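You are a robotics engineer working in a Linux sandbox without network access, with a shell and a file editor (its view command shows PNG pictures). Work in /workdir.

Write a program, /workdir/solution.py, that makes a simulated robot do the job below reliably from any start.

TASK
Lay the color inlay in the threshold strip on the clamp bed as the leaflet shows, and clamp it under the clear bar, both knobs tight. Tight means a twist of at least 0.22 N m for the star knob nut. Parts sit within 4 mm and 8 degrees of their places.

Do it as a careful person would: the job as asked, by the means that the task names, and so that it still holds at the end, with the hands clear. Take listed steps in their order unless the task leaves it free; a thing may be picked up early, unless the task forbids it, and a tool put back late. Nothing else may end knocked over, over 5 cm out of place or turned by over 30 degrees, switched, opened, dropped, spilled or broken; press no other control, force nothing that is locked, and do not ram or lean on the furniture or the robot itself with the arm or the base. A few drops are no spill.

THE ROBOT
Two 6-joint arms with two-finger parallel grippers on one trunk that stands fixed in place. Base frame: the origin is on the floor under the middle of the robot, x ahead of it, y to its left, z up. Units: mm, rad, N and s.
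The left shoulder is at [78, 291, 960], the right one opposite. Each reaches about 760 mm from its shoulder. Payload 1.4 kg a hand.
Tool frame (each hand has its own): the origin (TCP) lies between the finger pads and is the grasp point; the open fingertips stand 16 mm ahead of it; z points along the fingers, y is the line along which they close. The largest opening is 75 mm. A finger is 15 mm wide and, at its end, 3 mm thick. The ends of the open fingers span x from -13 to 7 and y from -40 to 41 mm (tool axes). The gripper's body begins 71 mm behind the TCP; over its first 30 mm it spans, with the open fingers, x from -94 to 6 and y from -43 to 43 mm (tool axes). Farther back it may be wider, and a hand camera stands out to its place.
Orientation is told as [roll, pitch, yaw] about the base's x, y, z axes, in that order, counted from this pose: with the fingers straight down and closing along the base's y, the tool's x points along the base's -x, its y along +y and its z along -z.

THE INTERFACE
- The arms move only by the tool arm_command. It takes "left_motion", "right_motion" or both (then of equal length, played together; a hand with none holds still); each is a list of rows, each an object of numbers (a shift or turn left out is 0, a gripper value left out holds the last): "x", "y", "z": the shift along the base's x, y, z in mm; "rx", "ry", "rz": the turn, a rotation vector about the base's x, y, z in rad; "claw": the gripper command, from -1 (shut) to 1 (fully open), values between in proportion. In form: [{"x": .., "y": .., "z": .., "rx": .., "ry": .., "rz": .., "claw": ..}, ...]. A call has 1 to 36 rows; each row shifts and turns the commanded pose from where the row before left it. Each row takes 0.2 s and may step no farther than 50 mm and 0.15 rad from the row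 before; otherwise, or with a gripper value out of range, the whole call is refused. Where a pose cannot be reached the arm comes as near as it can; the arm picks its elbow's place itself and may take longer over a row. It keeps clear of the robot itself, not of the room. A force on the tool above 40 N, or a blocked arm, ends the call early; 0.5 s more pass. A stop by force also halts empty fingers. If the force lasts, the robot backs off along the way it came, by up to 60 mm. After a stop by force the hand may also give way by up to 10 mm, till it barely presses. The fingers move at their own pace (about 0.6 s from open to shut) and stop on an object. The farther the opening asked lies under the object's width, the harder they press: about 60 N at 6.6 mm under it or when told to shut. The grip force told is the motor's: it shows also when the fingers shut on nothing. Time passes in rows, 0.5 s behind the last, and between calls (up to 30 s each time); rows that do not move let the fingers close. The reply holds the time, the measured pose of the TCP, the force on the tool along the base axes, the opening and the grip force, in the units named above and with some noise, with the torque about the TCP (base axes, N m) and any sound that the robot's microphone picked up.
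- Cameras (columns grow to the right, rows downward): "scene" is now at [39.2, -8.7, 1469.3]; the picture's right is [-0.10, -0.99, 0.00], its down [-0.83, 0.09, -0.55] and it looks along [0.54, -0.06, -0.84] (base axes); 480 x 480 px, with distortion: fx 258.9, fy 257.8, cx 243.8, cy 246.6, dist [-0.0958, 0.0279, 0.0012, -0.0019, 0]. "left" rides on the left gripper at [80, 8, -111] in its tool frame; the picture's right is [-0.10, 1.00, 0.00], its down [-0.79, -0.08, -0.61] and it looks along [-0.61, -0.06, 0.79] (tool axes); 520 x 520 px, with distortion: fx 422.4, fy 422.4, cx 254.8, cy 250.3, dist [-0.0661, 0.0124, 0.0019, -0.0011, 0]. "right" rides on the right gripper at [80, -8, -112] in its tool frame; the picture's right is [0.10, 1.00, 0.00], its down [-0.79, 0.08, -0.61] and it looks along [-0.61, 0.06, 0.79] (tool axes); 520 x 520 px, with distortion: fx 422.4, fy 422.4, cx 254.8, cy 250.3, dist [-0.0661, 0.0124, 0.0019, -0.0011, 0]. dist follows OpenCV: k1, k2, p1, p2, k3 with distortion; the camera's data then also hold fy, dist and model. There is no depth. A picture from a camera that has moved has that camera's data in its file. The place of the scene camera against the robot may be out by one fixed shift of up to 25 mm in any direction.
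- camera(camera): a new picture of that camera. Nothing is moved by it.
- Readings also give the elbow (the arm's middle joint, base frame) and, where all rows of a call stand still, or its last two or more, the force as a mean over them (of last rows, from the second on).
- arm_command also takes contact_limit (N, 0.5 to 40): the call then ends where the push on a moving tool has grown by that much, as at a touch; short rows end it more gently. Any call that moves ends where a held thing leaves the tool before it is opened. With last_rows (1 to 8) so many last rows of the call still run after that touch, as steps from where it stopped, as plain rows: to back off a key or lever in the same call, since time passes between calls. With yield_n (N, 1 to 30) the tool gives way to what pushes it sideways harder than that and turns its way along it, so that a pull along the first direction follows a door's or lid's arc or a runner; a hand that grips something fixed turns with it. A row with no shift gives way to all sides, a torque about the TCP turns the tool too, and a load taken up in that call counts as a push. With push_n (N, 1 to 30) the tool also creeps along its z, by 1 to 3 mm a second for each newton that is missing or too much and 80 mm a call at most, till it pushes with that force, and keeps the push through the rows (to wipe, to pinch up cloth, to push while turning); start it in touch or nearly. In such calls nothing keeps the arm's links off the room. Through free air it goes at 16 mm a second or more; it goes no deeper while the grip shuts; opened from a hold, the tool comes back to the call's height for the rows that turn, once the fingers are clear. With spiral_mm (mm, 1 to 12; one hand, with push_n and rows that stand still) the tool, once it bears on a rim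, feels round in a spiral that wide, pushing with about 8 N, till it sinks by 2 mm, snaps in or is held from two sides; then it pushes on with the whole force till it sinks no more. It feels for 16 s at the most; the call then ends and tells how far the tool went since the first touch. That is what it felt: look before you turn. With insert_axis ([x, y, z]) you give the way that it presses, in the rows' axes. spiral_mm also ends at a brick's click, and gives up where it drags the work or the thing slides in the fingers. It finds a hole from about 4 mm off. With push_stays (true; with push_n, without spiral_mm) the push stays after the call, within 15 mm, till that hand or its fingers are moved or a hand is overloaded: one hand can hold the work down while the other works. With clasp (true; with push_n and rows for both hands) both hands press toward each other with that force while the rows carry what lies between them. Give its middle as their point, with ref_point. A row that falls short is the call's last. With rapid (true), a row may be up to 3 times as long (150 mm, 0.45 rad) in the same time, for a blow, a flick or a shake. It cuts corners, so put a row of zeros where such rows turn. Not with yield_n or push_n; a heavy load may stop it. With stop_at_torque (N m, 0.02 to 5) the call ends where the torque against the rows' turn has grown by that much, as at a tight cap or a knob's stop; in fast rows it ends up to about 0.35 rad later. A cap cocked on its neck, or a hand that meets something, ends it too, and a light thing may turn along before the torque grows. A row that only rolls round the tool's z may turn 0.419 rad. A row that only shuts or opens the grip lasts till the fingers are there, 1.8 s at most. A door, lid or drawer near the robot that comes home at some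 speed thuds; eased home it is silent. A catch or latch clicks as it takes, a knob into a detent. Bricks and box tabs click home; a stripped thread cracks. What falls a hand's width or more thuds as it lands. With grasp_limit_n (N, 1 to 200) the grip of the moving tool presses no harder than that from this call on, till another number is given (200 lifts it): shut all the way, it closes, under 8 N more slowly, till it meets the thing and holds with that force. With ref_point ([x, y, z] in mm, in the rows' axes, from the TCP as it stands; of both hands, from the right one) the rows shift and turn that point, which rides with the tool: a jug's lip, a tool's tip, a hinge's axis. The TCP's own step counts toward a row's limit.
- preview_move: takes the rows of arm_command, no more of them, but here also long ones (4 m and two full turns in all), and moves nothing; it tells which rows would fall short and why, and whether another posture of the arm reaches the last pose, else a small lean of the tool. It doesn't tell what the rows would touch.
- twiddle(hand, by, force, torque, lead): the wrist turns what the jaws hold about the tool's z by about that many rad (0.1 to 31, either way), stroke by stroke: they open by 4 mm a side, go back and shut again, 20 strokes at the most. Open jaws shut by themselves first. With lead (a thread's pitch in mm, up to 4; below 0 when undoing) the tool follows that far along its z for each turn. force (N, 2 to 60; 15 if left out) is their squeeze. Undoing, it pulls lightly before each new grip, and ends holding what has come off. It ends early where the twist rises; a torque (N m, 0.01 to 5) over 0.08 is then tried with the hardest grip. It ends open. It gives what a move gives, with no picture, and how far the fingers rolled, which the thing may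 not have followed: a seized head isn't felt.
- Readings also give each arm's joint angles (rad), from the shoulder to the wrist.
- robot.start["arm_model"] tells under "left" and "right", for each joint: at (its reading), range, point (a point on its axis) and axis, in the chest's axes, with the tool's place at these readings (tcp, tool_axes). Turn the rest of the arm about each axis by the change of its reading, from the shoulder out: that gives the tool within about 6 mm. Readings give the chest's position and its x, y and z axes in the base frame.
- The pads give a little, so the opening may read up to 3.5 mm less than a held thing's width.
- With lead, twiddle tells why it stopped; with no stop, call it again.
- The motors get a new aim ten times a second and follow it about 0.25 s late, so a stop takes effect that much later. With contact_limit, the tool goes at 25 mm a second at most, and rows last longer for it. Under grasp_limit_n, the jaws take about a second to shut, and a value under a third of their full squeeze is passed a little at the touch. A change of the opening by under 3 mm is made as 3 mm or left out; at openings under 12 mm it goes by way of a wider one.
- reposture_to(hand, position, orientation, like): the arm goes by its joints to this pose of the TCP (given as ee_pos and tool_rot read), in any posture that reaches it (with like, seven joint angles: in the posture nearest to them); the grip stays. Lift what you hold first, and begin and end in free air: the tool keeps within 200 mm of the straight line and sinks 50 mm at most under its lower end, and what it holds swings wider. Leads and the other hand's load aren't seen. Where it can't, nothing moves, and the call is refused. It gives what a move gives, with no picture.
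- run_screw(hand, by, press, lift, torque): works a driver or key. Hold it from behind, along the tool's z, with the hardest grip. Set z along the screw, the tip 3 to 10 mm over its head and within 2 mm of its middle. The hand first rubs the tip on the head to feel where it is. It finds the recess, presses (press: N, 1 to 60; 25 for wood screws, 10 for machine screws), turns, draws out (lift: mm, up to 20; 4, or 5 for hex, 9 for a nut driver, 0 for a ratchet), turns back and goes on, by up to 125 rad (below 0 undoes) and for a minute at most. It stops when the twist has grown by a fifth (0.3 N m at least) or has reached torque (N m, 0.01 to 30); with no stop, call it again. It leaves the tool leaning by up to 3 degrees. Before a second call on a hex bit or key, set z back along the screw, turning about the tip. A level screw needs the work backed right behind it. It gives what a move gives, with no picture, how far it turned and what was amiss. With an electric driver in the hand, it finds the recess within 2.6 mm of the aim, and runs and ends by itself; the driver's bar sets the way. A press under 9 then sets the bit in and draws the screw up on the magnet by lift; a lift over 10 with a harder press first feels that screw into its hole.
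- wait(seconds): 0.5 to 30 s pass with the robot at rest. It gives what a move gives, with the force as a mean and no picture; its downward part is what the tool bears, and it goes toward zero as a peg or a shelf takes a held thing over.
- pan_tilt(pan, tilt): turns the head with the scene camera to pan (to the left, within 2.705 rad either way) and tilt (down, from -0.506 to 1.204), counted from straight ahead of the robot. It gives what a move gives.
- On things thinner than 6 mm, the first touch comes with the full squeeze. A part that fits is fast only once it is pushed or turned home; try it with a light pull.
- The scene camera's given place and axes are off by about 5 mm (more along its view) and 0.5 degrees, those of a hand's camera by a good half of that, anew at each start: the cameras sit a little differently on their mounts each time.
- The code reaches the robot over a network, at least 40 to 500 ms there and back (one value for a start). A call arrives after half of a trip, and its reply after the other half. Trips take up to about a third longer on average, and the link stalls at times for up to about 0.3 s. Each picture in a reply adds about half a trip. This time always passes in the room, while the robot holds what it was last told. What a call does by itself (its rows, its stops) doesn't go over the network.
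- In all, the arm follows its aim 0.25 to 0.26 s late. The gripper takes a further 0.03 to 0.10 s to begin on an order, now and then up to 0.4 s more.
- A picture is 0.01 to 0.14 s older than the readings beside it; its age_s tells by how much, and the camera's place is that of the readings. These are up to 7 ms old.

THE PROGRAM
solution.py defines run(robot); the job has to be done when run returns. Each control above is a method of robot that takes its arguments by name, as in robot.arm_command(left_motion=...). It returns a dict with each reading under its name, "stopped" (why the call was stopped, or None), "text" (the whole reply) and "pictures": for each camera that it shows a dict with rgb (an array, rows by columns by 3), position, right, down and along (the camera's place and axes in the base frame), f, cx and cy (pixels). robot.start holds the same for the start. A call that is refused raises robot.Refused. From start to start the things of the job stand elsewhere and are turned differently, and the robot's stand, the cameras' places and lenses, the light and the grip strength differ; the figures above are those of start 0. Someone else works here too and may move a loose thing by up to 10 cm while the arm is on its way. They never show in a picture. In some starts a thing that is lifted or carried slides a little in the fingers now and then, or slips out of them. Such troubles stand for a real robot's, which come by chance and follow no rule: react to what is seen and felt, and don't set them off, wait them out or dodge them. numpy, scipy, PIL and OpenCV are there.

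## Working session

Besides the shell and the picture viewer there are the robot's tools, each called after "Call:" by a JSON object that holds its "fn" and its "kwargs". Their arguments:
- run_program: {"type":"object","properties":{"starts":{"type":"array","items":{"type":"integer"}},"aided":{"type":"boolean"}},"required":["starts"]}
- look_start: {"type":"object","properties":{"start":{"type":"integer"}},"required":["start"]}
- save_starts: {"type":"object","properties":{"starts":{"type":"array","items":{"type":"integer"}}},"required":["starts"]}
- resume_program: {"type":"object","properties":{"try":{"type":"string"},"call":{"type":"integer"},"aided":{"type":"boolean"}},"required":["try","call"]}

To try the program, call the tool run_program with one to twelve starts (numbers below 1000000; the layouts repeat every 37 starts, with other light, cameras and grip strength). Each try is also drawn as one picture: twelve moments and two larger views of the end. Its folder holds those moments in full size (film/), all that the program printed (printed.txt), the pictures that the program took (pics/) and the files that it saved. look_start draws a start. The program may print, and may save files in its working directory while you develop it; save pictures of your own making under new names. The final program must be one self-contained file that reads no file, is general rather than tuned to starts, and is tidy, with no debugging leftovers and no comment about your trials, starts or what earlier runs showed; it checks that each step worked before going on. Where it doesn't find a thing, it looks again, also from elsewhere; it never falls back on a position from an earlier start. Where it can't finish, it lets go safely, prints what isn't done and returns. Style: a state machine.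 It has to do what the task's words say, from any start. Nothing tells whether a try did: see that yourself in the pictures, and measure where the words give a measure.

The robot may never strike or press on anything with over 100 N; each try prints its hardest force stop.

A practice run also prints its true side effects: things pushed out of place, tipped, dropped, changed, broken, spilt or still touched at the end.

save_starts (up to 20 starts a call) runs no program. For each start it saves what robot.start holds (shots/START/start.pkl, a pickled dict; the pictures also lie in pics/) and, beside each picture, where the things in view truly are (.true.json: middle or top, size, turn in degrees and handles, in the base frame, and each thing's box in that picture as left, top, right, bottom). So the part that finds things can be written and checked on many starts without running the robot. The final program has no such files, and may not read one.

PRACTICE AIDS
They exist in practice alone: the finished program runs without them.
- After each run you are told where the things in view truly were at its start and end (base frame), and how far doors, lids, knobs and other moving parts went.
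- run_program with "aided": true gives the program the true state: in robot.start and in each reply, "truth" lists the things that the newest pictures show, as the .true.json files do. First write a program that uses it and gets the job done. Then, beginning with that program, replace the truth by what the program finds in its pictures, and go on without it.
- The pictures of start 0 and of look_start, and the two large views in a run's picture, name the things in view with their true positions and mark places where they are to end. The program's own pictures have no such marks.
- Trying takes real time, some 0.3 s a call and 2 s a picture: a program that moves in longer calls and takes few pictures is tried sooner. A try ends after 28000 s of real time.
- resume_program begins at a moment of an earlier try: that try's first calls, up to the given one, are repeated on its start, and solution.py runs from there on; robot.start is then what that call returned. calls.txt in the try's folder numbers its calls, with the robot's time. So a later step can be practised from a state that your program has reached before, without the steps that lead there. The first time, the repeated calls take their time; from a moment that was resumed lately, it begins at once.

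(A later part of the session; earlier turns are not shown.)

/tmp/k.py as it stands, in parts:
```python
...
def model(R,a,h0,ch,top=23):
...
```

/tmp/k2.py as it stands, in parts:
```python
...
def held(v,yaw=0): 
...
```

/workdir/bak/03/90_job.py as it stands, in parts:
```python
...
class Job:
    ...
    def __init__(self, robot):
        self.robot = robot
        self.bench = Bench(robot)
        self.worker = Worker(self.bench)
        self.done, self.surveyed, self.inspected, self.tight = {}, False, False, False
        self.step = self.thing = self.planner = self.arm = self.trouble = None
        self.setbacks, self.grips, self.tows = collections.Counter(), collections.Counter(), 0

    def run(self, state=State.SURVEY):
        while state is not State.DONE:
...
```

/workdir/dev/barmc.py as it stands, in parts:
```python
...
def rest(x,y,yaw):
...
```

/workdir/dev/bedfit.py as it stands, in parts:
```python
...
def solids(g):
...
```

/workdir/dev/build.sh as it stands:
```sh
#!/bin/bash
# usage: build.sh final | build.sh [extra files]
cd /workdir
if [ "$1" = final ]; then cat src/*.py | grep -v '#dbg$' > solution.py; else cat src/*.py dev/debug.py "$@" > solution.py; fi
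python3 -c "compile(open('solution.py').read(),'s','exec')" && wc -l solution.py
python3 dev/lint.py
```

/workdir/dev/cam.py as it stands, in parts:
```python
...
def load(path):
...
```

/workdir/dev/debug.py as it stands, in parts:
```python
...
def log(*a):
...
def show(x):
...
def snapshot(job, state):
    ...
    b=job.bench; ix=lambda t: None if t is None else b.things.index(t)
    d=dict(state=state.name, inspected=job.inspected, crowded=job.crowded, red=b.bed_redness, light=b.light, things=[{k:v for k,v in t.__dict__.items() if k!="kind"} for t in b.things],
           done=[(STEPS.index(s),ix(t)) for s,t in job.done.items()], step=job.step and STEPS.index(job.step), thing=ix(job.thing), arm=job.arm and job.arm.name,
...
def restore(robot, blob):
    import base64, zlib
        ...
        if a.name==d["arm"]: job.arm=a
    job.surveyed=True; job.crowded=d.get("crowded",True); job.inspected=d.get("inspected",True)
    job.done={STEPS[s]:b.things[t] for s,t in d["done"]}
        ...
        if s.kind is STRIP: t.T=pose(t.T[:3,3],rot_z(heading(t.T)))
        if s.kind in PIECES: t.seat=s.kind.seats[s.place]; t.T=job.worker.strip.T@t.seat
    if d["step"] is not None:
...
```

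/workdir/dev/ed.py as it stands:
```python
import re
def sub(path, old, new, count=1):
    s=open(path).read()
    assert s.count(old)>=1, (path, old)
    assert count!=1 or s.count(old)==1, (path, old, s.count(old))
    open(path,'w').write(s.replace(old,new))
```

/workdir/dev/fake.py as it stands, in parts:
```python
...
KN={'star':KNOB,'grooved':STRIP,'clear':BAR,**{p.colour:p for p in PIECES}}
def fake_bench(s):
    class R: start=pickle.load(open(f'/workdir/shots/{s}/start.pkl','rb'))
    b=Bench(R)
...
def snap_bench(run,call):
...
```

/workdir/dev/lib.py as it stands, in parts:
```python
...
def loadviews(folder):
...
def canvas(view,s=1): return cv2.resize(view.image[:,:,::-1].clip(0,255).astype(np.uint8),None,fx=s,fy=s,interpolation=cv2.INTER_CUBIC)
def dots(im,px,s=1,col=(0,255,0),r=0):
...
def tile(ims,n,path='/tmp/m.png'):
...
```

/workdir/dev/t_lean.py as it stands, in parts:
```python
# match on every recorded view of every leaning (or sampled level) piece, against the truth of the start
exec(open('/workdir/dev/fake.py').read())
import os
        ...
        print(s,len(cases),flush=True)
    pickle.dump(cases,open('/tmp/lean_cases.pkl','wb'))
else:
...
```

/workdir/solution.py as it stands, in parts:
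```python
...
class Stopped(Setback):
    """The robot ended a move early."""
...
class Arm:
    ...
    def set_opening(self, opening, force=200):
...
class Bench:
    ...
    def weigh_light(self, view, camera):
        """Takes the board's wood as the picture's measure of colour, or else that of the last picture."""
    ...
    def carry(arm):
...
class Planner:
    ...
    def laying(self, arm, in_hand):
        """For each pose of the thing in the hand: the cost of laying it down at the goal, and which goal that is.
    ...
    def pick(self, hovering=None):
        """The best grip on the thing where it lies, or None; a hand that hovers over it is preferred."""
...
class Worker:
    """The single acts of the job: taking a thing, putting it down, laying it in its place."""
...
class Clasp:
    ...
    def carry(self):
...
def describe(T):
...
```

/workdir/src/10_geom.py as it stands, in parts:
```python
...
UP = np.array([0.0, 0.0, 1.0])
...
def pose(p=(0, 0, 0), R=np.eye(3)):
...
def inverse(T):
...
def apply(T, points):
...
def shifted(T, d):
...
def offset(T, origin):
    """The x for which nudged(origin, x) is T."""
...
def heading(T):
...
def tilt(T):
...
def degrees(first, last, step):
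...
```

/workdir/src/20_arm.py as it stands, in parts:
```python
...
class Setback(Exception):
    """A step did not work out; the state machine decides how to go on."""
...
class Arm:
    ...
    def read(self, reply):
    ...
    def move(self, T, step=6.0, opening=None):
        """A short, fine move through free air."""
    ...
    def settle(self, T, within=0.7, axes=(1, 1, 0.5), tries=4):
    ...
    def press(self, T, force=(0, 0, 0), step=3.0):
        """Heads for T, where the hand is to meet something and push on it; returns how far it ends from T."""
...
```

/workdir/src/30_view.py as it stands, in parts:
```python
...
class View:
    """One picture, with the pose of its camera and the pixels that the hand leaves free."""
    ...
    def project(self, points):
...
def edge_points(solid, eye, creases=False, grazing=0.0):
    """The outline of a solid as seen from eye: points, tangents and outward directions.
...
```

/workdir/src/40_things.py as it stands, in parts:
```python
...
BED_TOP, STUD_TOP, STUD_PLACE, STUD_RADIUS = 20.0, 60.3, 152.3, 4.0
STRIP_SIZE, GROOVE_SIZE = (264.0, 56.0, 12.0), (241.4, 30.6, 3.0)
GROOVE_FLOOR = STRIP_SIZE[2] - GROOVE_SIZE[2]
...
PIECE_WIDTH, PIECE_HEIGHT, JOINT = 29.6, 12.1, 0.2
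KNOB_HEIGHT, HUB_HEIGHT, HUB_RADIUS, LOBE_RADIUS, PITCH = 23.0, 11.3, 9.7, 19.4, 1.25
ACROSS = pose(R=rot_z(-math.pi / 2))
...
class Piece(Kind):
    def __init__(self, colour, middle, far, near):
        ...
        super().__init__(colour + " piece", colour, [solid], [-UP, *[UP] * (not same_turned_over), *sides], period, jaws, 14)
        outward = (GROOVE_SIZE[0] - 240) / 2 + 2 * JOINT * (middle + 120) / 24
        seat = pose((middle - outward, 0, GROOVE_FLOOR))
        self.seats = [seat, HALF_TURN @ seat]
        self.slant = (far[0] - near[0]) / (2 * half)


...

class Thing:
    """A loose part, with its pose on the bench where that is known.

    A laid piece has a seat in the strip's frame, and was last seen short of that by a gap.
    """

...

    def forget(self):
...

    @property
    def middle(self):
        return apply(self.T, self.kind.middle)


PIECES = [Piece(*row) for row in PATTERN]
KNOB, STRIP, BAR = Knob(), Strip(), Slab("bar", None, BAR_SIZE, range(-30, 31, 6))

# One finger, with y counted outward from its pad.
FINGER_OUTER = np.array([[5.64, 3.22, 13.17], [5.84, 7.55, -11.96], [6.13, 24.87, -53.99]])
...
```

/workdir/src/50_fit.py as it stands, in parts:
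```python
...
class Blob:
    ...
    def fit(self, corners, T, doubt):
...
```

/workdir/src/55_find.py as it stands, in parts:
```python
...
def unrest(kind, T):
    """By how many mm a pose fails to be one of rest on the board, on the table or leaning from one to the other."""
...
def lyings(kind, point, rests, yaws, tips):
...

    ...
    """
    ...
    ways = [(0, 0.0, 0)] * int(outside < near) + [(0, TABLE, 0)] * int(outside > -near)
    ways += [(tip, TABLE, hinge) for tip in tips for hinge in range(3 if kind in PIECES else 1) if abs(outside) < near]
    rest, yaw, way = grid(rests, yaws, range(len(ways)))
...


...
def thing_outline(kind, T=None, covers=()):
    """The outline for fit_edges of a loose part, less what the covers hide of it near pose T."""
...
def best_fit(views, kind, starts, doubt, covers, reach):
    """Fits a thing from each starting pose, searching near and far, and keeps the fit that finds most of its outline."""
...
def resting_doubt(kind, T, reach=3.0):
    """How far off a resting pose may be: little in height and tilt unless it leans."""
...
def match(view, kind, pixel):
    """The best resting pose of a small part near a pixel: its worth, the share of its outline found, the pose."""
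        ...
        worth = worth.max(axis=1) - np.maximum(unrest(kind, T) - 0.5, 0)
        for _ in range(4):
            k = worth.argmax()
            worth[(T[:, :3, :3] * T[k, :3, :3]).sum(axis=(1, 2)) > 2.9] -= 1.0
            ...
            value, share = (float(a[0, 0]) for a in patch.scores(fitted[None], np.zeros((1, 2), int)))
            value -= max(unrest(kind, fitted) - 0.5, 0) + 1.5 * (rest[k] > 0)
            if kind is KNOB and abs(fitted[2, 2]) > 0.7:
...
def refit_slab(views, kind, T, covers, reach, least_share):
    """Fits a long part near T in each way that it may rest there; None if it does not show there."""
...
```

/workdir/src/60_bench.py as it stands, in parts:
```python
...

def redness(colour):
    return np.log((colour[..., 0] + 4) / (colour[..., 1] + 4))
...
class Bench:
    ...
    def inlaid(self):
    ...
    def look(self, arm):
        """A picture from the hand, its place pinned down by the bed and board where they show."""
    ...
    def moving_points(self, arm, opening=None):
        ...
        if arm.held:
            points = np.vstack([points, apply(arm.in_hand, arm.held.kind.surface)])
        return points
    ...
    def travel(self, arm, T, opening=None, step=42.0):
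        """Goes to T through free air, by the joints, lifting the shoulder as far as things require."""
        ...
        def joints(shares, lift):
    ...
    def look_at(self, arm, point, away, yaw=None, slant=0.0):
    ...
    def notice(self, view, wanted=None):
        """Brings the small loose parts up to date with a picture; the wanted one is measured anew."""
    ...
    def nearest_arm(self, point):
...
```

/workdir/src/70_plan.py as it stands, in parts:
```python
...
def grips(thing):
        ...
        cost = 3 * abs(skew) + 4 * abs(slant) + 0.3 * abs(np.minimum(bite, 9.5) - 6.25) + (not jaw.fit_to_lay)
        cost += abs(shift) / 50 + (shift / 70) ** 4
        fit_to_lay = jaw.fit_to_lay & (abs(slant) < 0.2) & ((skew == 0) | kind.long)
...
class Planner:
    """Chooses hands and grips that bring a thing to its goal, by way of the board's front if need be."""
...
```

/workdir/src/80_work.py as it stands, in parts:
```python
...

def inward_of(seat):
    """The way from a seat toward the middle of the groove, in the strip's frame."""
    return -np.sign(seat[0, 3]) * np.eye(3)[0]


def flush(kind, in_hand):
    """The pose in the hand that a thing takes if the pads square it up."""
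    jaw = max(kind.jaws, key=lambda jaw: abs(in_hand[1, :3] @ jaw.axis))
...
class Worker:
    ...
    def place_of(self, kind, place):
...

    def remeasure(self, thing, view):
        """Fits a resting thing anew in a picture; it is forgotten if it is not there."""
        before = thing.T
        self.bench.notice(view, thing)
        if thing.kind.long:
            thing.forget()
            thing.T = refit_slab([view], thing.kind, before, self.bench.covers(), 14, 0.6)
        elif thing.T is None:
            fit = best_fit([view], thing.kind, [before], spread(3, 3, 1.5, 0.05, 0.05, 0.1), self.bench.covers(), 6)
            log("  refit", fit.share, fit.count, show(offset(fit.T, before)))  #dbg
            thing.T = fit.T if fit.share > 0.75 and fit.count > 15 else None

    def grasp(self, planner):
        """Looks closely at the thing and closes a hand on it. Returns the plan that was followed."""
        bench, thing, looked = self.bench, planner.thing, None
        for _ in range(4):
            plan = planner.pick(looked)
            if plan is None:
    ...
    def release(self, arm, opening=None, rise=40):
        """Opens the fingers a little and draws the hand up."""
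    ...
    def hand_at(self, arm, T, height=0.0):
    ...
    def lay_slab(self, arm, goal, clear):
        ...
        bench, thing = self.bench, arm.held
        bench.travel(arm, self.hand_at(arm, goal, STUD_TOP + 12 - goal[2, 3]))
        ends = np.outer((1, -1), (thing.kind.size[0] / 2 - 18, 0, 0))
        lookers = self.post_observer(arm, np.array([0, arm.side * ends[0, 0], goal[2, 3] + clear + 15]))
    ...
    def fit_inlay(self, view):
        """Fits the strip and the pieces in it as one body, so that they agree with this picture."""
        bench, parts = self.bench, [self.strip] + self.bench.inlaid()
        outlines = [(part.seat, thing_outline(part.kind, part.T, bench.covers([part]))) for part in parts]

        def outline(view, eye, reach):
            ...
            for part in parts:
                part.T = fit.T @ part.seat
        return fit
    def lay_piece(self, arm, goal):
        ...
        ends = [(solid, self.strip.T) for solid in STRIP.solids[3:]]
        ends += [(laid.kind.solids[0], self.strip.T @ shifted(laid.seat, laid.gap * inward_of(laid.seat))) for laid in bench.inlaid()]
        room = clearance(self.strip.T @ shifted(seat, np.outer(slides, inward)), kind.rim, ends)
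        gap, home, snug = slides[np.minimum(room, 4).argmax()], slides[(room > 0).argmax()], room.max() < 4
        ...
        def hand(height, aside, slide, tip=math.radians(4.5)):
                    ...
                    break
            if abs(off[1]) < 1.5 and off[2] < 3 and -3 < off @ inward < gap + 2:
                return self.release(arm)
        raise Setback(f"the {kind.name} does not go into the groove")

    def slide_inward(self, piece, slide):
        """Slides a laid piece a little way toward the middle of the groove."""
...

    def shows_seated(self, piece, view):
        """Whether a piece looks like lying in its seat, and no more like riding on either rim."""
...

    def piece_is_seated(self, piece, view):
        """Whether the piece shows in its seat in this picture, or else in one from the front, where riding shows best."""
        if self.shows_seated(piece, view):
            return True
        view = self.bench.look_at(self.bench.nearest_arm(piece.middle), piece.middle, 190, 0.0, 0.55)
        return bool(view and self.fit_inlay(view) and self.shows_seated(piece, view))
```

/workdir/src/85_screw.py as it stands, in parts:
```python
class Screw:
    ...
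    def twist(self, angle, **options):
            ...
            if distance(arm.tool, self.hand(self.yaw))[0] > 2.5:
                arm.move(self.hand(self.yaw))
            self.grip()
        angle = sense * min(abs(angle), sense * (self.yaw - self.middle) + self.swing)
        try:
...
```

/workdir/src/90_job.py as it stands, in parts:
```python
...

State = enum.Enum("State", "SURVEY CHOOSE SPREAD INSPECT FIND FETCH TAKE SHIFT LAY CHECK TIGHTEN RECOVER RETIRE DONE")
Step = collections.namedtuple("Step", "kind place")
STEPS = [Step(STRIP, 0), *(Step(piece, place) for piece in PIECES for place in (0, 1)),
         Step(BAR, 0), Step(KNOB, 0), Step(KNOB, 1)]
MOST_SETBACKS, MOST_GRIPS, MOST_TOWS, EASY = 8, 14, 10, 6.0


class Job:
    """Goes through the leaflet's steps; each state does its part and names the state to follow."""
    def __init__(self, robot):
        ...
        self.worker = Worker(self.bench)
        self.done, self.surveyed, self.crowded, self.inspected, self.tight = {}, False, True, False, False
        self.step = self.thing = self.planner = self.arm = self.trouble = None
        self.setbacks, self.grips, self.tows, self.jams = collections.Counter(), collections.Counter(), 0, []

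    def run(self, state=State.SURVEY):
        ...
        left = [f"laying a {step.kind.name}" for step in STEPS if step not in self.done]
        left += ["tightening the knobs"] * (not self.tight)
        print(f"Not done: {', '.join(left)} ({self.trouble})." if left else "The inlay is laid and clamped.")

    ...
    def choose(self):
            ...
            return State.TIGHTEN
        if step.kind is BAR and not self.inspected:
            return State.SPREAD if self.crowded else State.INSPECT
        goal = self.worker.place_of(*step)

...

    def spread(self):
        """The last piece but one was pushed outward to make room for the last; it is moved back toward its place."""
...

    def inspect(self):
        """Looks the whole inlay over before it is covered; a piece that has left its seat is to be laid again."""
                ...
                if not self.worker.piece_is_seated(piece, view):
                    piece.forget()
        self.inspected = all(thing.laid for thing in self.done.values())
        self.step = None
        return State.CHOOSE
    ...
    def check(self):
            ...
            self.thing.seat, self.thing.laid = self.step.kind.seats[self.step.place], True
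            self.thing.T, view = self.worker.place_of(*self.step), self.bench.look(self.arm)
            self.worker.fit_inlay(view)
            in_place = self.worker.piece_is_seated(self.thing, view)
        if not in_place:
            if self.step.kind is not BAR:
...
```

```bash
cd /workdir && cat > /tmp/v_old.py <<'EOF'
import inspect
src=open('/workdir/src/55_find.py').read()
exec(src.replace("range(3 if kind in PIECES else 1)","range(1)"))
EOF
cat > /tmp/v_sh.py <<'EOF'
src=open('/workdir/src/55_find.py').read()
src=src.replace("value -= max(unrest(kind, fitted) - 0.5, 0) + 1.5 * (rest[k] > 0)","value += 10 * (share - 0.8) - max(unrest(kind, fitted) - 1, 0) - 1.5 * (rest[k] > 0)")
exec(src)
EOF
cat > /tmp/v_sh2.py <<'EOF'
src=open('/workdir/src/55_find.py').read()
src=src.replace("value -= max(unrest(kind, fitted) - 0.5, 0) + 1.5 * (rest[k] > 0)","value += 10 * (share - 0.8) - max(unrest(kind, fitted) - 1, 0) - 1.5 * (rest[k] > 0)")
src=src.replace("        for _ in range(4):\n            k = worth.argmax()","        for _ in range(10):\n            k = worth.argmax()")
exec(src)
EOF
(python3 dev/t_lean.py run /tmp/v_old.py > /tmp/r_old.txt 2>&1; python3 dev/t_lean.py run /tmp/v_sh.py > /tmp/r_sh.txt 2>&1) & (python3 dev/t_lean.py run > /tmp/r_new.txt 2>&1; python3 dev/t_lean.py run /tmp/v_sh2.py > /tmp/r_sh2.txt 2>&1); wait; for f in old new sh sh2; do echo "== $f"; cat /tmp/r_$f.txt; done
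```

```text
== old
0:brown:28:X 1:star:0:++.+ 2:black:32:++x 3:brown:37:xx+x+xX 4:pink:0:+++. 6:black:90:XX 7:brown:24:XXX 8:black:30:XX+ 8:star:5:X+++X++ 10:blue:44:XXXX 12:blue:0:+.+++++
Counter({'+': 220, 'X': 15, 'x': 5, '.': 3})
== new
1:star:0:++.+ 2:black:32:++x 3:brown:37:x.+x+x+ 4:pink:0:+++. 6:black:90:XX 7:brown:24:+XX 8:star:5:X+++X++ 10:blue:44:XXXX 12:blue:0:+.+++++
Counter({'+': 225, 'X': 10, '.': 4, 'x': 4})
== sh
1:star:0:++.+ 2:black:32:++x 3:brown:37:x.+x+x+ 4:pink:0:+++. 6:black:90:XX 7:brown:24:+XX 8:star:5:X++XX++ 10:blue:44:+XXX 12:blue:0:+.+++++
Counter({'+': 225, 'X': 10, '.': 4, 'x': 4})
== sh2
1:star:0:++.+ 2:black:32:++x 3:brown:37:x.+x+x+ 4:pink:0:+++. 6:black:90:XX 7:brown:24:+XX 8:star:5:X++XX++ 10:blue:44:+XXX 12:blue:0:+.+++++
Counter({'+': 225, 'X': 10, '.': 4, 'x': 4})
```

```bash
cd /workdir && cat > /tmp/t8.py <<'EOF'
exec(open('/workdir/dev/fake.py').read())
ims=[]
for c in pickle.load(open('/tmp/lean_cases.pkl','rb')):
    if (c['s'],c['n'],c['t']['tilt']) not in [(7,'brown',24),(10,'blue',44),(8,'star',5)]: continue
    d=c['view']; t=d['told']
    v=View(dict(rgb=d['rgb'],f=d['focal'][0],fy=d['focal'][1],cx=d['centre'][0],cy=d['centre'][1],dist=d['dist'],position=t[:3,3],right=t[:3,0],down=t[:3,1],along=t[:3,2]),d['T'])
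    v.free=np.unpackbits(d['free']).reshape(v.free.shape); v.wood=c['wood']
    k=KN[c['n']]; w,sh,T=match(v,k,c['px']); tr=c['t']
    print(c['s'],c['n'],c['i'],'d%.0f'%c['d'],'%.1f %.2f'%(w,sh),apply(T,k.middle),round(np.degrees(heading(T))),round(np.degrees(tilt(T))),'truth',tr['p'],tr['yaw'],tr['tilt'])
    s=max(1,int(round(c['d']/90)))
    im=canvas(v,s)
    for so in k.edged: dots(im,v.project(apply(T,edge_points(so,apply(inverse(T),v.T[:3,3]),True)[0])),s,(0,255,0),1)
    u,w=(c['px']*s).astype(int); im=np.pad(im,((120,120),(120,120),(0,0)))[w:w+240,u:u+240]; ims.append(im)
tile(ims,5)
EOF
python3 /tmp/t8.py
```

```text
7 brown 13 d354 16.6 0.96 [-192.2 -275.3   -0.9] 76 22 truth [-192. -275.    0.] -105.0 24
7 brown 77 d201 16.3 0.97 [-196.2 -275.3   -5.9] 75 0 truth [-192. -275.    0.] -105.0 24
7 brown 78 d188 16.2 0.95 [-196.2 -274.7   -6. ] 75 0 truth [-192. -275.    0.] -105.0 24
8 star 13 d364 8.9 0.75 [-188.2 -276.2    2.2] 15 22 truth [-189. -275.    0.] 136.0 5
8 star 15 d412 10.1 0.74 [-189.8 -275.7   -0.5] 14 0 truth [-189. -275.    0.] 136.0 5
8 star 24 d449 12.0 0.77 [-190.3 -274.6   -0.5] 18 0 truth [-189. -275.    0.] 136.0 5
8 star 58 d396 11.5 0.79 [-190.  -275.7   -0.5] 16 0 truth [-189. -275.    0.] 136.0 5
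8 star 59 d398 10.5 0.78 [-188.9 -276.2    1.9] 14 17 truth [-189. -275.    0.] 136.0 5
8 star 62 d461 12.4 0.77 [-190.3 -275.    -0.5] 17 0 truth [-189. -275.    0.] 136.0 5
8 star 79 d408 7.0 0.63 [-191.2 -276.7   -0.6] 12 0 truth [-189. -275.    0.] 136.0 5
10 blue 13 d351 12.4 0.88 [-186.  -391.8   -0.2] 34 35 truth [-186. -391.    0.] 38.0 44
10 blue 17 d413 13.2 0.87 [-187.4 -392.1   -0.2] 37 34 truth [-186. -391.    0.] 38.0 44
10 blue 77 d397 13.8 0.86 [-187.9 -392.3   -0.7] 35 30 truth [-186. -391.    0.] 38.0 44
10 blue 128 d196 15.8 0.91 [-188.3 -392.8   -3.5] 33 14 truth [-186. -391.    0.] 38.0 44
```

View /tmp/m.png

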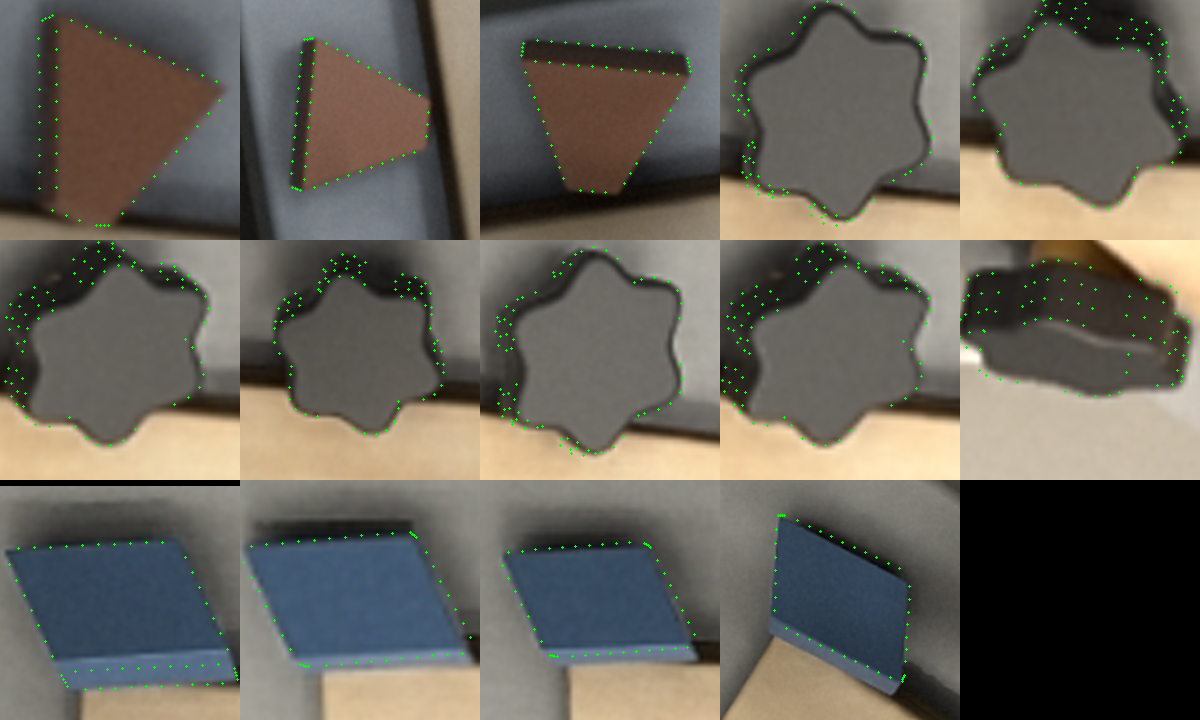

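```bash
cd /workdir && python3 - <<'EOF'
exec(open('dev/ed.py').read())
s=open('src/80_work.py').read()
a=s.index("    def remeasure("); b=s.index("    def grasp(")
s=s[:a]+'''    def remeasure(self, thing, view):
        """Fits a resting thing anew in a picture; it is forgotten if it is not there.

        A small part is recognised afresh, unless the way that it was thought to lie suits the picture better.
        """
        kind, before, covers = thing.kind, thing.T, self.bench.covers([thing])
        self.bench.notice(view, thing)
        if kind.long:
            thing.forget()
            thing.T = refit_slab([view], kind, before, covers, 14, 0.6)
        elif not thing.laid:
            old, *new = (best_fit([view], kind, [T], resting_doubt(kind, T), covers, 5) for T in (before, thing.T) if T is not None)
            log("  refit", old.share, old.count, show(offset(old.T, before)), [(round(fit.share, 2), fit.count) for fit in new])  #dbg
            if old.count > 15 and old.share > (new[0].share + 0.1 if new else 0.5):
                thing.T = old.T

'''+s[b:]
s=s.replace('''            if thing.T is None:
                raise Setback(f"the {thing.kind.name} is not where it was")
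            looked = arm''','''            if thing.T is None:
                planner.tried.append(plan.T)
                raise Setback(f"the {thing.kind.name} is not where it was")
            looked = arm''')
s=s.replace('''def inward_of(seat):
    """The way from a seat toward the middle of the groove, in the strip's frame."""
    return -np.sign(seat[0, 3]) * np.eye(3)[0]


''','')
a=s.index("    def slide_inward("); b=s.index("    def shows_seated(")
s=s[:a]+'''    def slide(self, piece, gap):
        """Slides a laid piece along the groove, with those in its way, till it is short of its seat by the gap."""
        arm, way = self.grasp(Planner(self.bench, piece, piece.T)).arm, gap - piece.gap
        along, start = np.sign(way) * self.strip.T[:3, :3] @ inward_of(piece.seat), arm.tool
        for force in (0.0, 0.3, 0.6, 1.0, 1.6, 2.4):
            if arm.press(shifted(start, abs(way) * along), force * along + 0.2 * UP)[:3] @ along > -0.7:
                break
        self.release(arm)

'''+s[b:]
s=s.replace('''        outlines = [(part.seat, thing_outline(part.kind, part.T, bench.covers([part]))) for part in parts]
''','''        outlines = [(part.in_strip, thing_outline(part.kind, part.T, bench.covers([part]))) for part in parts]
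''')
s=s.replace("part.T = fit.T @ part.seat","part.T = fit.T @ part.in_strip")
s=s.replace('''        ends += [(laid.kind.solids[0], self.strip.T @ shifted(laid.seat, laid.gap * inward_of(laid.seat))) for laid in bench.inlaid()]
''','''        ends += [(laid.kind.solids[0], self.strip.T @ laid.in_strip) for laid in bench.inlaid()]
''')
s=s.replace('''        bench.travel(arm, self.hand_at(arm, goal, STUD_TOP + 12 - goal[2, 3]))
        ends =''','''        spare = -drooping(arm.in_hand, thing.kind.corners)[:, 2].min() * np.array([1, 0.5, 0])
        hovers = self.hand_at(arm, goal, STUD_TOP + 12 - goal[2, 3] + spare)
        bench.travel(arm, hovers[np.argmax(arm.model.joints(hovers, 0.02)[1] | (spare <= 0))])
        ends =''')
open('src/80_work.py','w').write(s)

sub('src/40_things.py','''class Thing:
''','''def inward_of(seat):
    """The way from a seat toward the middle of the groove, in the strip's frame."""
    return -np.sign(seat[0, 3]) * np.eye(3)[0]


class Thing:
''')
sub('src/40_things.py','''        return apply(self.T, self.kind.middle)

''','''        return apply(self.T, self.kind.middle)

    @property
    def in_strip(self):
        return shifted(self.seat, max(self.gap, 0) * inward_of(self.seat))

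''')
sub('src/60_bench.py','''def redness(colour):''','''def drooping(in_hand, points):
    """Points of a held thing, its longer end sunk as far as it may come to hang in a grip off its middle."""
    grip = inverse(in_hand)[0, 3]
    return points - np.outer(0.003 * np.maximum(grip * (grip - points[:, 0]), 0), UP)


def redness(colour):''')
sub('src/60_bench.py','''            points = np.vstack([points, apply(arm.in_hand, arm.held.kind.surface)])''','''            surface = arm.held.kind.surface
            points = np.vstack([points, apply(arm.in_hand, surface), apply(arm.in_hand, drooping(arm.in_hand, surface))])''')
sub('src/70_plan.py',"abs(shift) / 50 + (shift / 70) ** 4","abs(shift) / 50 + (shift / 48) ** 4")
sub('src/85_screw.py','''        arm.move(self.hand(self.yaw))
        self.grip()
        borne''','''        arm.settle(self.hand(self.yaw), 2.5)
        self.grip()
        borne''')
sub('src/85_screw.py','''                arm.move(self.hand(self.yaw))
            self.grip()''','''                arm.settle(self.hand(self.yaw), 2.5)
            self.grip()''')
EOF
grep -n "shows_seated" -A14 src/80_work.py | head -30
```

```text
386:    def shows_seated(self, piece, view):
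387-        """Whether a piece looks like lying in its seat, and no more like riding on either rim."""
388-        inward, covers, fits = inward_of(piece.seat), self.bench.covers([piece]), []
389-        seat, doubt = self.strip.T @ piece.seat, spread(0.4, 2, 0.15, 0.003, 0.003, 0.02)
390-        for side, slide, aside in [*itertools.product([0], (0, 2.5, 5), [0]), *itertools.product((1, -1), (0, 4), (1.2, 3, 5, 8))]:
391-            T = self.strip.T @ shifted(piece.seat, slide * inward) @ pose((0, side * aside, 1.5 * abs(side)), rot_x(0.1 * side))
392-            fit = fit_edges([view], T, thing_outline(piece.kind, T, covers), doubt, (3, 2, 2))
393-            aside = apply(inverse(seat), fit.T[:3, 3])[1]
394-            possible = side * aside > 0.3 if side else abs(aside) < 1.2
395-            fits.append((fit.count * fit.share * possible, fit))
396-        (worth, seated), (riding, _) = (max(some, key=lambda found: found[0]) for some in (fits[:3], fits[3:]))
397-        piece.gap = (seated.T[:3, 3] - seat[:3, 3]) @ self.strip.T[:3, :3] @ inward
398-        log("  lies", seated.share, seated.count, "ratio", riding / (worth + 1e-6), "slide", piece.gap)  #dbg
399-        return seated.share > 0.6 and riding < 1.22 * worth and piece.gap > -1.8
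400-
--
403:        if self.shows_seated(piece, view):
404-            return True
405-        view = self.bench.look_at(self.bench.nearest_arm(piece.middle), piece.middle, 190, 0.0, 0.55)
406:        return bool(view and self.fit_inlay(view) and self.shows_seated(piece, view))
```

```bash
cd /workdir && python3 - <<'EOF'
exec(open('dev/ed.py').read())
sub('src/80_work.py','''            if abs(off[1]) < 1.5 and off[2] < 3 and -3 < off @ inward < gap + 2:
                return self.release(arm)''','''            piece.gap = off @ inward
            if abs(off[1]) < 1.5 and off[2] < 3 and -3 < piece.gap < gap + 2:
                return self.release(arm)''')
sub('src/80_work.py','''                break
        self.release(arm)

    def shows_seated''','''                break
        piece.gap = gap
        self.release(arm)
        return arm

    def shows_seated''')
sub('src/80_work.py','''with those in its way, till it is short of its seat by the gap."""''','''with those in its way, till it has the gap. Returns the arm."""''')
s=open('src/80_work.py').read()
a=s.index("    def piece_is_seated(")
s=s[:a]+'''    def piece_is_seated(self, piece, view):
        """Whether the piece shows in its seat in this picture, or else in one from the front, where riding shows best."""
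        if self.shows_seated(piece, view):
            return True
        view = self.bench.look_at(self.bench.nearest_arm(piece.middle), piece.middle, 190, 0.0, 0.55)
        return bool(view and self.fit_inlay(view) and self.shows_seated(piece, view))

    def check_piece(self, arm, piece):
        """Whether a piece that was just let go lies in its seat; those outward of it can be no farther from theirs."""
        piece.T, view = self.strip.T @ piece.in_strip, self.bench.look(arm)
        self.fit_inlay(view)
        if not self.piece_is_seated(piece, view):
            return False
        for other in self.bench.inlaid():
            if other.seat[0, 3] / piece.seat[0, 3] > 1:
                other.gap = min(other.gap, piece.gap)
            other.T = self.strip.T @ other.in_strip
        return True
'''
open('src/80_work.py','w').write(s)

s=open('src/90_job.py').read()
s=s.replace("SURVEY CHOOSE SPREAD INSPECT","SURVEY CHOOSE ADJUST INSPECT")
s=s.replace('''MOST_SETBACKS, MOST_GRIPS, MOST_TOWS, EASY = 8, 14, 10, 6.0
''','''ROW = [Step(piece, 0) for piece in PIECES] + [Step(piece, 1) for piece in reversed(PIECES)]
MOST_SETBACKS, MOST_GRIPS, MOST_TOWS, MOST_SLIDES, EASY = 8, 14, 10, 5, 6.0
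''')
s=s.replace('''        self.done, self.surveyed, self.crowded, self.inspected, self.tight = {}, False, True, False, False
        self.step = self.thing = self.planner = self.arm = self.trouble = None
        self.setbacks, self.grips, self.tows, self.jams = collections.Counter(), collections.Counter(), 0, []
''','''        self.done, self.surveyed, self.inspected, self.tight = {}, False, False, False
        self.step = self.thing = self.planner = self.arm = self.sliding = self.trouble = None
        self.setbacks, self.grips, self.slides = (collections.Counter() for _ in range(3))
        self.tows, self.jams = 0, []
''')
s=s.replace('''        left += ["tightening the knobs"] * (not self.tight)
''','''        left += [f"bringing a {piece.kind.name} to its place" for piece in self.bench.inlaid()
                 if abs(piece.gap - piece.kind.own_gap) > 4]
        left += ["tightening the knobs"] * (not self.tight)
''')
s=s.replace('''        if step.kind is BAR and not self.inspected:
            return State.SPREAD if self.crowded else State.INSPECT
''','''        self.sliding = self.to_slide(step)
        if self.sliding and self.slides[step] < MOST_SLIDES:
            self.slides[step] += 1
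            return State.ADJUST
        if step.kind is BAR and not self.inspected:
            return State.INSPECT
''')
a=s.index("    def spread(self):"); b=s.index("    def inspect(self):")
s=s[:a]+'''    def to_slide(self, step):
        """The laid piece that has to be slid before the step, with the gap that it is to have; or None.

        A piece that goes in between two others needs all the groove's slack. Before the bar, that is shared out again.
        """
        wanted = dict.fromkeys(ROW[4:6], PIECES[-1].own_gap - 0.3) if step.kind is BAR else {}
        if step in ROW:
            k = ROW.index(step)
            wanted = {ROW[j]: SLACK * (ROW[j].place == (j < k)) for j in (k - 1, k + 1) if 0 <= j < len(ROW)}
        if not wanted or any(other not in self.done for other in wanted):
            return None
        piece, gap = max(((self.done[other], gap) for other, gap in wanted.items()), key=lambda pair: abs(pair[0].gap - pair[1]))
        return (piece, gap) if abs(max(piece.gap, 0) - gap) > 1.4 else None

    def adjust(self):
        piece, gap = self.sliding
        self.inspected = False
        if not self.worker.check_piece(self.worker.slide(piece, gap), piece):
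            piece.forget()
            self.step = None
            raise Setback(f"the {piece.kind.name} has left its seat")
        return State.CHOOSE

'''+s[b:]
s=s.replace('''                    piece.forget()
        self.inspected = all''','''                    piece.forget()
            pieces[-1].gap = max(piece.gap for piece in pieces if piece.laid or piece is pieces[-1])
        self.inspected = all''')
s=s.replace('''            self.thing.T, view = self.worker.place_of(*self.step), self.bench.look(self.arm)
            self.worker.fit_inlay(view)
            in_place = self.worker.piece_is_seated(self.thing, view)
''','''            in_place = self.worker.check_piece(self.arm, self.thing)
''')
open('src/90_job.py','w').write(s)
sub('src/40_things.py','''        outward = (GROOVE_SIZE[0] - 240) / 2 + 2 * JOINT * (middle + 120) / 24
        seat = pose((middle - outward, 0, GROOVE_FLOOR))
''','''        self.own_gap = (GROOVE_SIZE[0] - 240) / 2 + 2 * JOINT * (middle + 120) / 24
        seat = pose((middle - self.own_gap, 0, GROOVE_FLOOR))
''')
sub('src/40_things.py','''KNOB_HEIGHT, HUB''','''SLACK = GROOVE_SIZE[0] - 240 + 20 * JOINT
KNOB_HEIGHT, HUB''')
sub('src/40_things.py','''    A laid piece has a seat in the strip's frame, and was last seen short of that by a gap.
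''','''    A laid piece has a seat in the strip's frame, as far out in the groove as it can get. It was last
    seen inward of that by a gap; with its kind's own gap, it is just where the leaflet shows it.
''')
sub('dev/debug.py','crowded=job.crowded, ','')
sub('dev/debug.py',' job.crowded=d.get("crowded",True);','')
sub('dev/debug.py','t.seat=s.kind.seats[s.place]; t.T=job.worker.strip.T@t.seat','t.seat=s.kind.seats[s.place]; t.T=job.worker.strip.T@t.in_strip')
EOF
python3 - <<'EOF'
import re,glob,collections,numpy as np
R=collections.defaultdict(list)
for f in glob.glob('/workdir/runs/03[79]_start*/dbg.txt'):
    st=None
    for l in open(f):
        if l.startswith('STATE'): st=l.split(' call')[0][6:]
        if l.startswith('  lies') and st.startswith('CHECK'): R[st].append(float(l.split()[-1]))
for k in sorted(R): print(k,np.round(np.percentile(R[k],[0,10,50,90,100]),1),len(R[k]))
EOF
```

```text
CHECK ('black piece', 0) [-0.   0.1  0.4  0.9  1.1] 24
CHECK ('black piece', 1) [-0.   0.   0.2  1.1  1.7] 24
CHECK ('blue piece', 0) [-0.2 -0.   0.7  2.8  5.3] 22
CHECK ('blue piece', 1) [0.1 0.8 2.7 4.9 6.1] 22
CHECK ('brown piece', 0) [-0.3 -0.1  0.9  2.6  4. ] 24
CHECK ('brown piece', 1) [-0.3 -0.2  0.2  2.7  4.3] 21
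CHECK ('green piece', 0) [-0.2 -0.1  0.2  3.1  5.1] 27
CHECK ('green piece', 1) [-0.5 -0.3 -0.1  0.9  3.5] 28
CHECK ('pink piece', 0) [-0.7 -0.1  0.2  1.6  4.4] 26
CHECK ('pink piece', 1) [-0.1 -0.   0.1  1.3  2.6] 25
```

```bash
cd /workdir && python3 - <<'EOF'
exec(open('dev/ed.py').read())
sub('src/90_job.py','''            pieces[-1].gap = max(piece.gap for piece in pieces if piece.laid or piece is pieces[-1])
''','''            if all(piece.laid for piece in pieces):
                pieces[-1].gap = max(piece.gap for piece in pieces)
''')
import pickle
P=[[round(float(x)) for x in pickle.load(open(f'shots/{s}/start.pkl','rb'))['left_ee_pos']] for s in (18,16,3,11,15,19)]
open('dev/x_drop.py','w').write('''
# practice only: lets some things fall on purpose over the bed, to exercise the recovery
_SPARED=%r
_lay=Job.lay
def _dropping(self):
    if not hasattr(self,"rng"):
        p=np.array(self.robot.start["left_ee_pos"]); self.rng=np.random.default_rng(int(abs(p*[7,11,13]).sum()*10)+SEED)
        self.drops=set() if np.linalg.norm(p-_SPARED,axis=1).min()<12 else {STEPS[k] for k in self.rng.choice([1,2,3,4,5,6,7,8,9,10],3,replace=False)}|({STEPS[12+self.rng.integers(2)]} if self.rng.random()<0.4 else set())
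        log("DROPS",[(s.kind.name,s.place) for s in self.drops])
    if self.step not in self.drops: return _lay(self)
    self.drops.discard(self.step); arm,r=self.arm,self.rng
    goal=self.planner.laying(arm,arm.in_hand[None])[1][0]
    d=(r.uniform(-35,25)*r.random(), -np.sign(goal[1,3])*r.uniform(-8,45)*r.random(), r.uniform(16,42))
    self.bench.travel(arm,self.worker.hand_at(arm,shifted(goal,(d[0],d[1],0)),45))
    arm.move(self.worker.hand_at(arm,shifted(goal,(d[0],d[1],0)),d[2]))
    self.bench.carry(arm)
    arm.set_opening(arm.opening+8); arm.move(shifted(arm.tool,15*UP)); arm.set_opening(0,14)
    log("DROPPED",self.step.kind.name,np.array(d),arm.opening)
    raise Stopped("dropped on purpose")
Job.lay=_dropping
SEED=0
_find=Job.find
def _found(self):
    s=_find(self)
    if self.setbacks[self.step] and "truth" in self.robot.start:
        r=self.robot.camera(camera="scene"); base=inverse(self.bench.arms[0].model.base)[:3,3]
        n={"knob":"star","bar":"clear","strip":"grooved"}.get(self.thing.kind.name,self.thing.kind.colour)
        log("  TRUTH",self.thing.middle,np.degrees(heading(self.thing.T)),np.degrees(tilt(self.thing.T)),[(np.round(t["centre"]-base).tolist(),t["yaw"],t["tilt"]) for t in r.get("truth",[]) if t["name"].startswith(n)])
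    return s
Job.find=_found
'''%P)
print(P)
import numpy as np
for s in (0,4,8,13,5,7): print(s,np.linalg.norm(np.array(pickle.load(open(f'shots/{s}/start.pkl','rb'))['left_ee_pos'])-P,axis=1).min())
EOF
dev/build.sh final && python3 dev/lint.py solution.py u | grep -v "unused def\|__dict__"; dev/build.sh dev/x_drop.py; cat > /tmp/t9.py <<'EOF'
exec(open('/workdir/dev/fake.py').read())
# offline: to_slide and remeasure run through
b=snap_bench('039_start18',505)
class R: start=pickle.load(open('/workdir/shots/18/start.pkl','rb'))
j=Job(R); j.bench=b; j.worker=Worker(b)
with open('/workdir/runs/039_start18/snaps.pkl','rb') as f:
    while True:
        n,d=pickle.load(f)
        if n==505: break
j.done={STEPS[s]:b.things[t] for s,t in d["done"]}
for s,t in j.done.items():
    if s.kind in PIECES: t.seat=s.kind.seats[s.place]
print([(s.kind.name,s.place,round(t.gap,1)) for s,t in j.done.items()])
p,g=j.to_slide(STEPS[11]); print(p.kind.name,p.gap,g)
for k in (10,5,1):
    dd=dict(j.done); del j.done[STEPS[k]]; r=j.to_slide(STEPS[k]); print(k,r and (r[0].kind.name,r[0].seat[0,3],r[0].gap,r[1])); j.done=dd
V=loadviews('/workdir/runs/039_start3'); b=snap_bench('039_start3',295); w=Worker(b)
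for a in b.arms: a.held=None
p=min([t for t in b.things if t.kind.colour=='brown' and t.T is not None],key=lambda t:np.linalg.norm(t.middle-(146,-214,2)))
QUIET[0]=False
for i in (70,72,74):
    v=V[41]; b.weigh_light(v,v.name); p.T=match(v,p.kind,v.project(np.array([146,-214,6.])))[2]
    v=V[i]; b.weigh_light(v,v.name); t0=time.time(); w.remeasure(p,v); print(i,p.T is not None and (p.middle,np.degrees(heading(p.T)),np.degrees(tilt(p.T))),time.time()-t0)
pl=Planner(b,p,w.place_of(p.kind,1)).pick(); print(pl and (pl.cost,pl.arm.name,describe(pl.T),pl.opening))
EOF
python3 /tmp/t9.py
```

```text
[[290, 268, 974], [248, 480, 974], [226, 501, 1026], [253, 304, 974], [312, 241, 1006], [332, 211, 974]]
0 67.12629887011498
4 14.314328485821449
8 29.658219771253982
13 77.21483018177271
5 28.081844668753536
7 23.363646975590058
2772 solution.py
unused tilt
unused local outside in alike
2916 solution.py
unknown attribute model __dict__ 2872
unknown attribute lag __dict__ 2872
unknown attribute model __dict__ 2863
unknown attribute lag __dict__ 2863
[('strip', 0, 0.0), ('black piece', 0, np.float64(0.6)), ('black piece', 1, np.float64(6.3)), ('pink piece', 0, np.float64(0.1)), ('pink piece', 1, np.float64(6.0)), ('green piece', 0, np.float64(-0.2)), ('green piece', 1, np.float64(5.5)), ('brown piece', 0, np.float64(-0.5)), ('brown piece', 1, np.float64(5.1)), ('blue piece', 0, np.float64(-1.6)), ('blue piece', 1, np.float64(4.9))]
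blue piece -1.5655467623430166 2.200000000000003
10 ('brown piece', np.float64(38.1), np.float64(5.053628827557344), 0.0)
5 ('brown piece', np.float64(-38.1), np.float64(-0.4810966326112474), 5.400000000000006)
1 ('pink piece', np.float64(-85.3), np.float64(0.05216250468168179), 5.400000000000006)
  refit 0.59 33 [ 0.9 -0.1  0.2 -0.1 -1.9  2.9] []
70 (array([ 147.6, -215.1,    2.2]), np.float64(-108.85240508146715), np.float64(35.320380500527804)) 0.5360214710235596
  refit 0.45 28 [-1.1  0.5  0.  -0.  -1.5  0.5] []
72 False 0.7130701541900635
  found brown piece 11.57 [ 139.4 -218.9    2.7] 13.64 45.93
  refit 0.89 34 [-1.3  0.5 -0.  -0.4 -0.8  2.6] [(0.75, 21)]
74 (array([ 145.5, -214.5,    2. ]), np.float64(-109.21453719503504), np.float64(36.1889796065574)) 0.5447230339050293
(np.float64(10.160662019029349), 'right', 'y-1 l-36 r13', np.float64(47.21609219248779))
```

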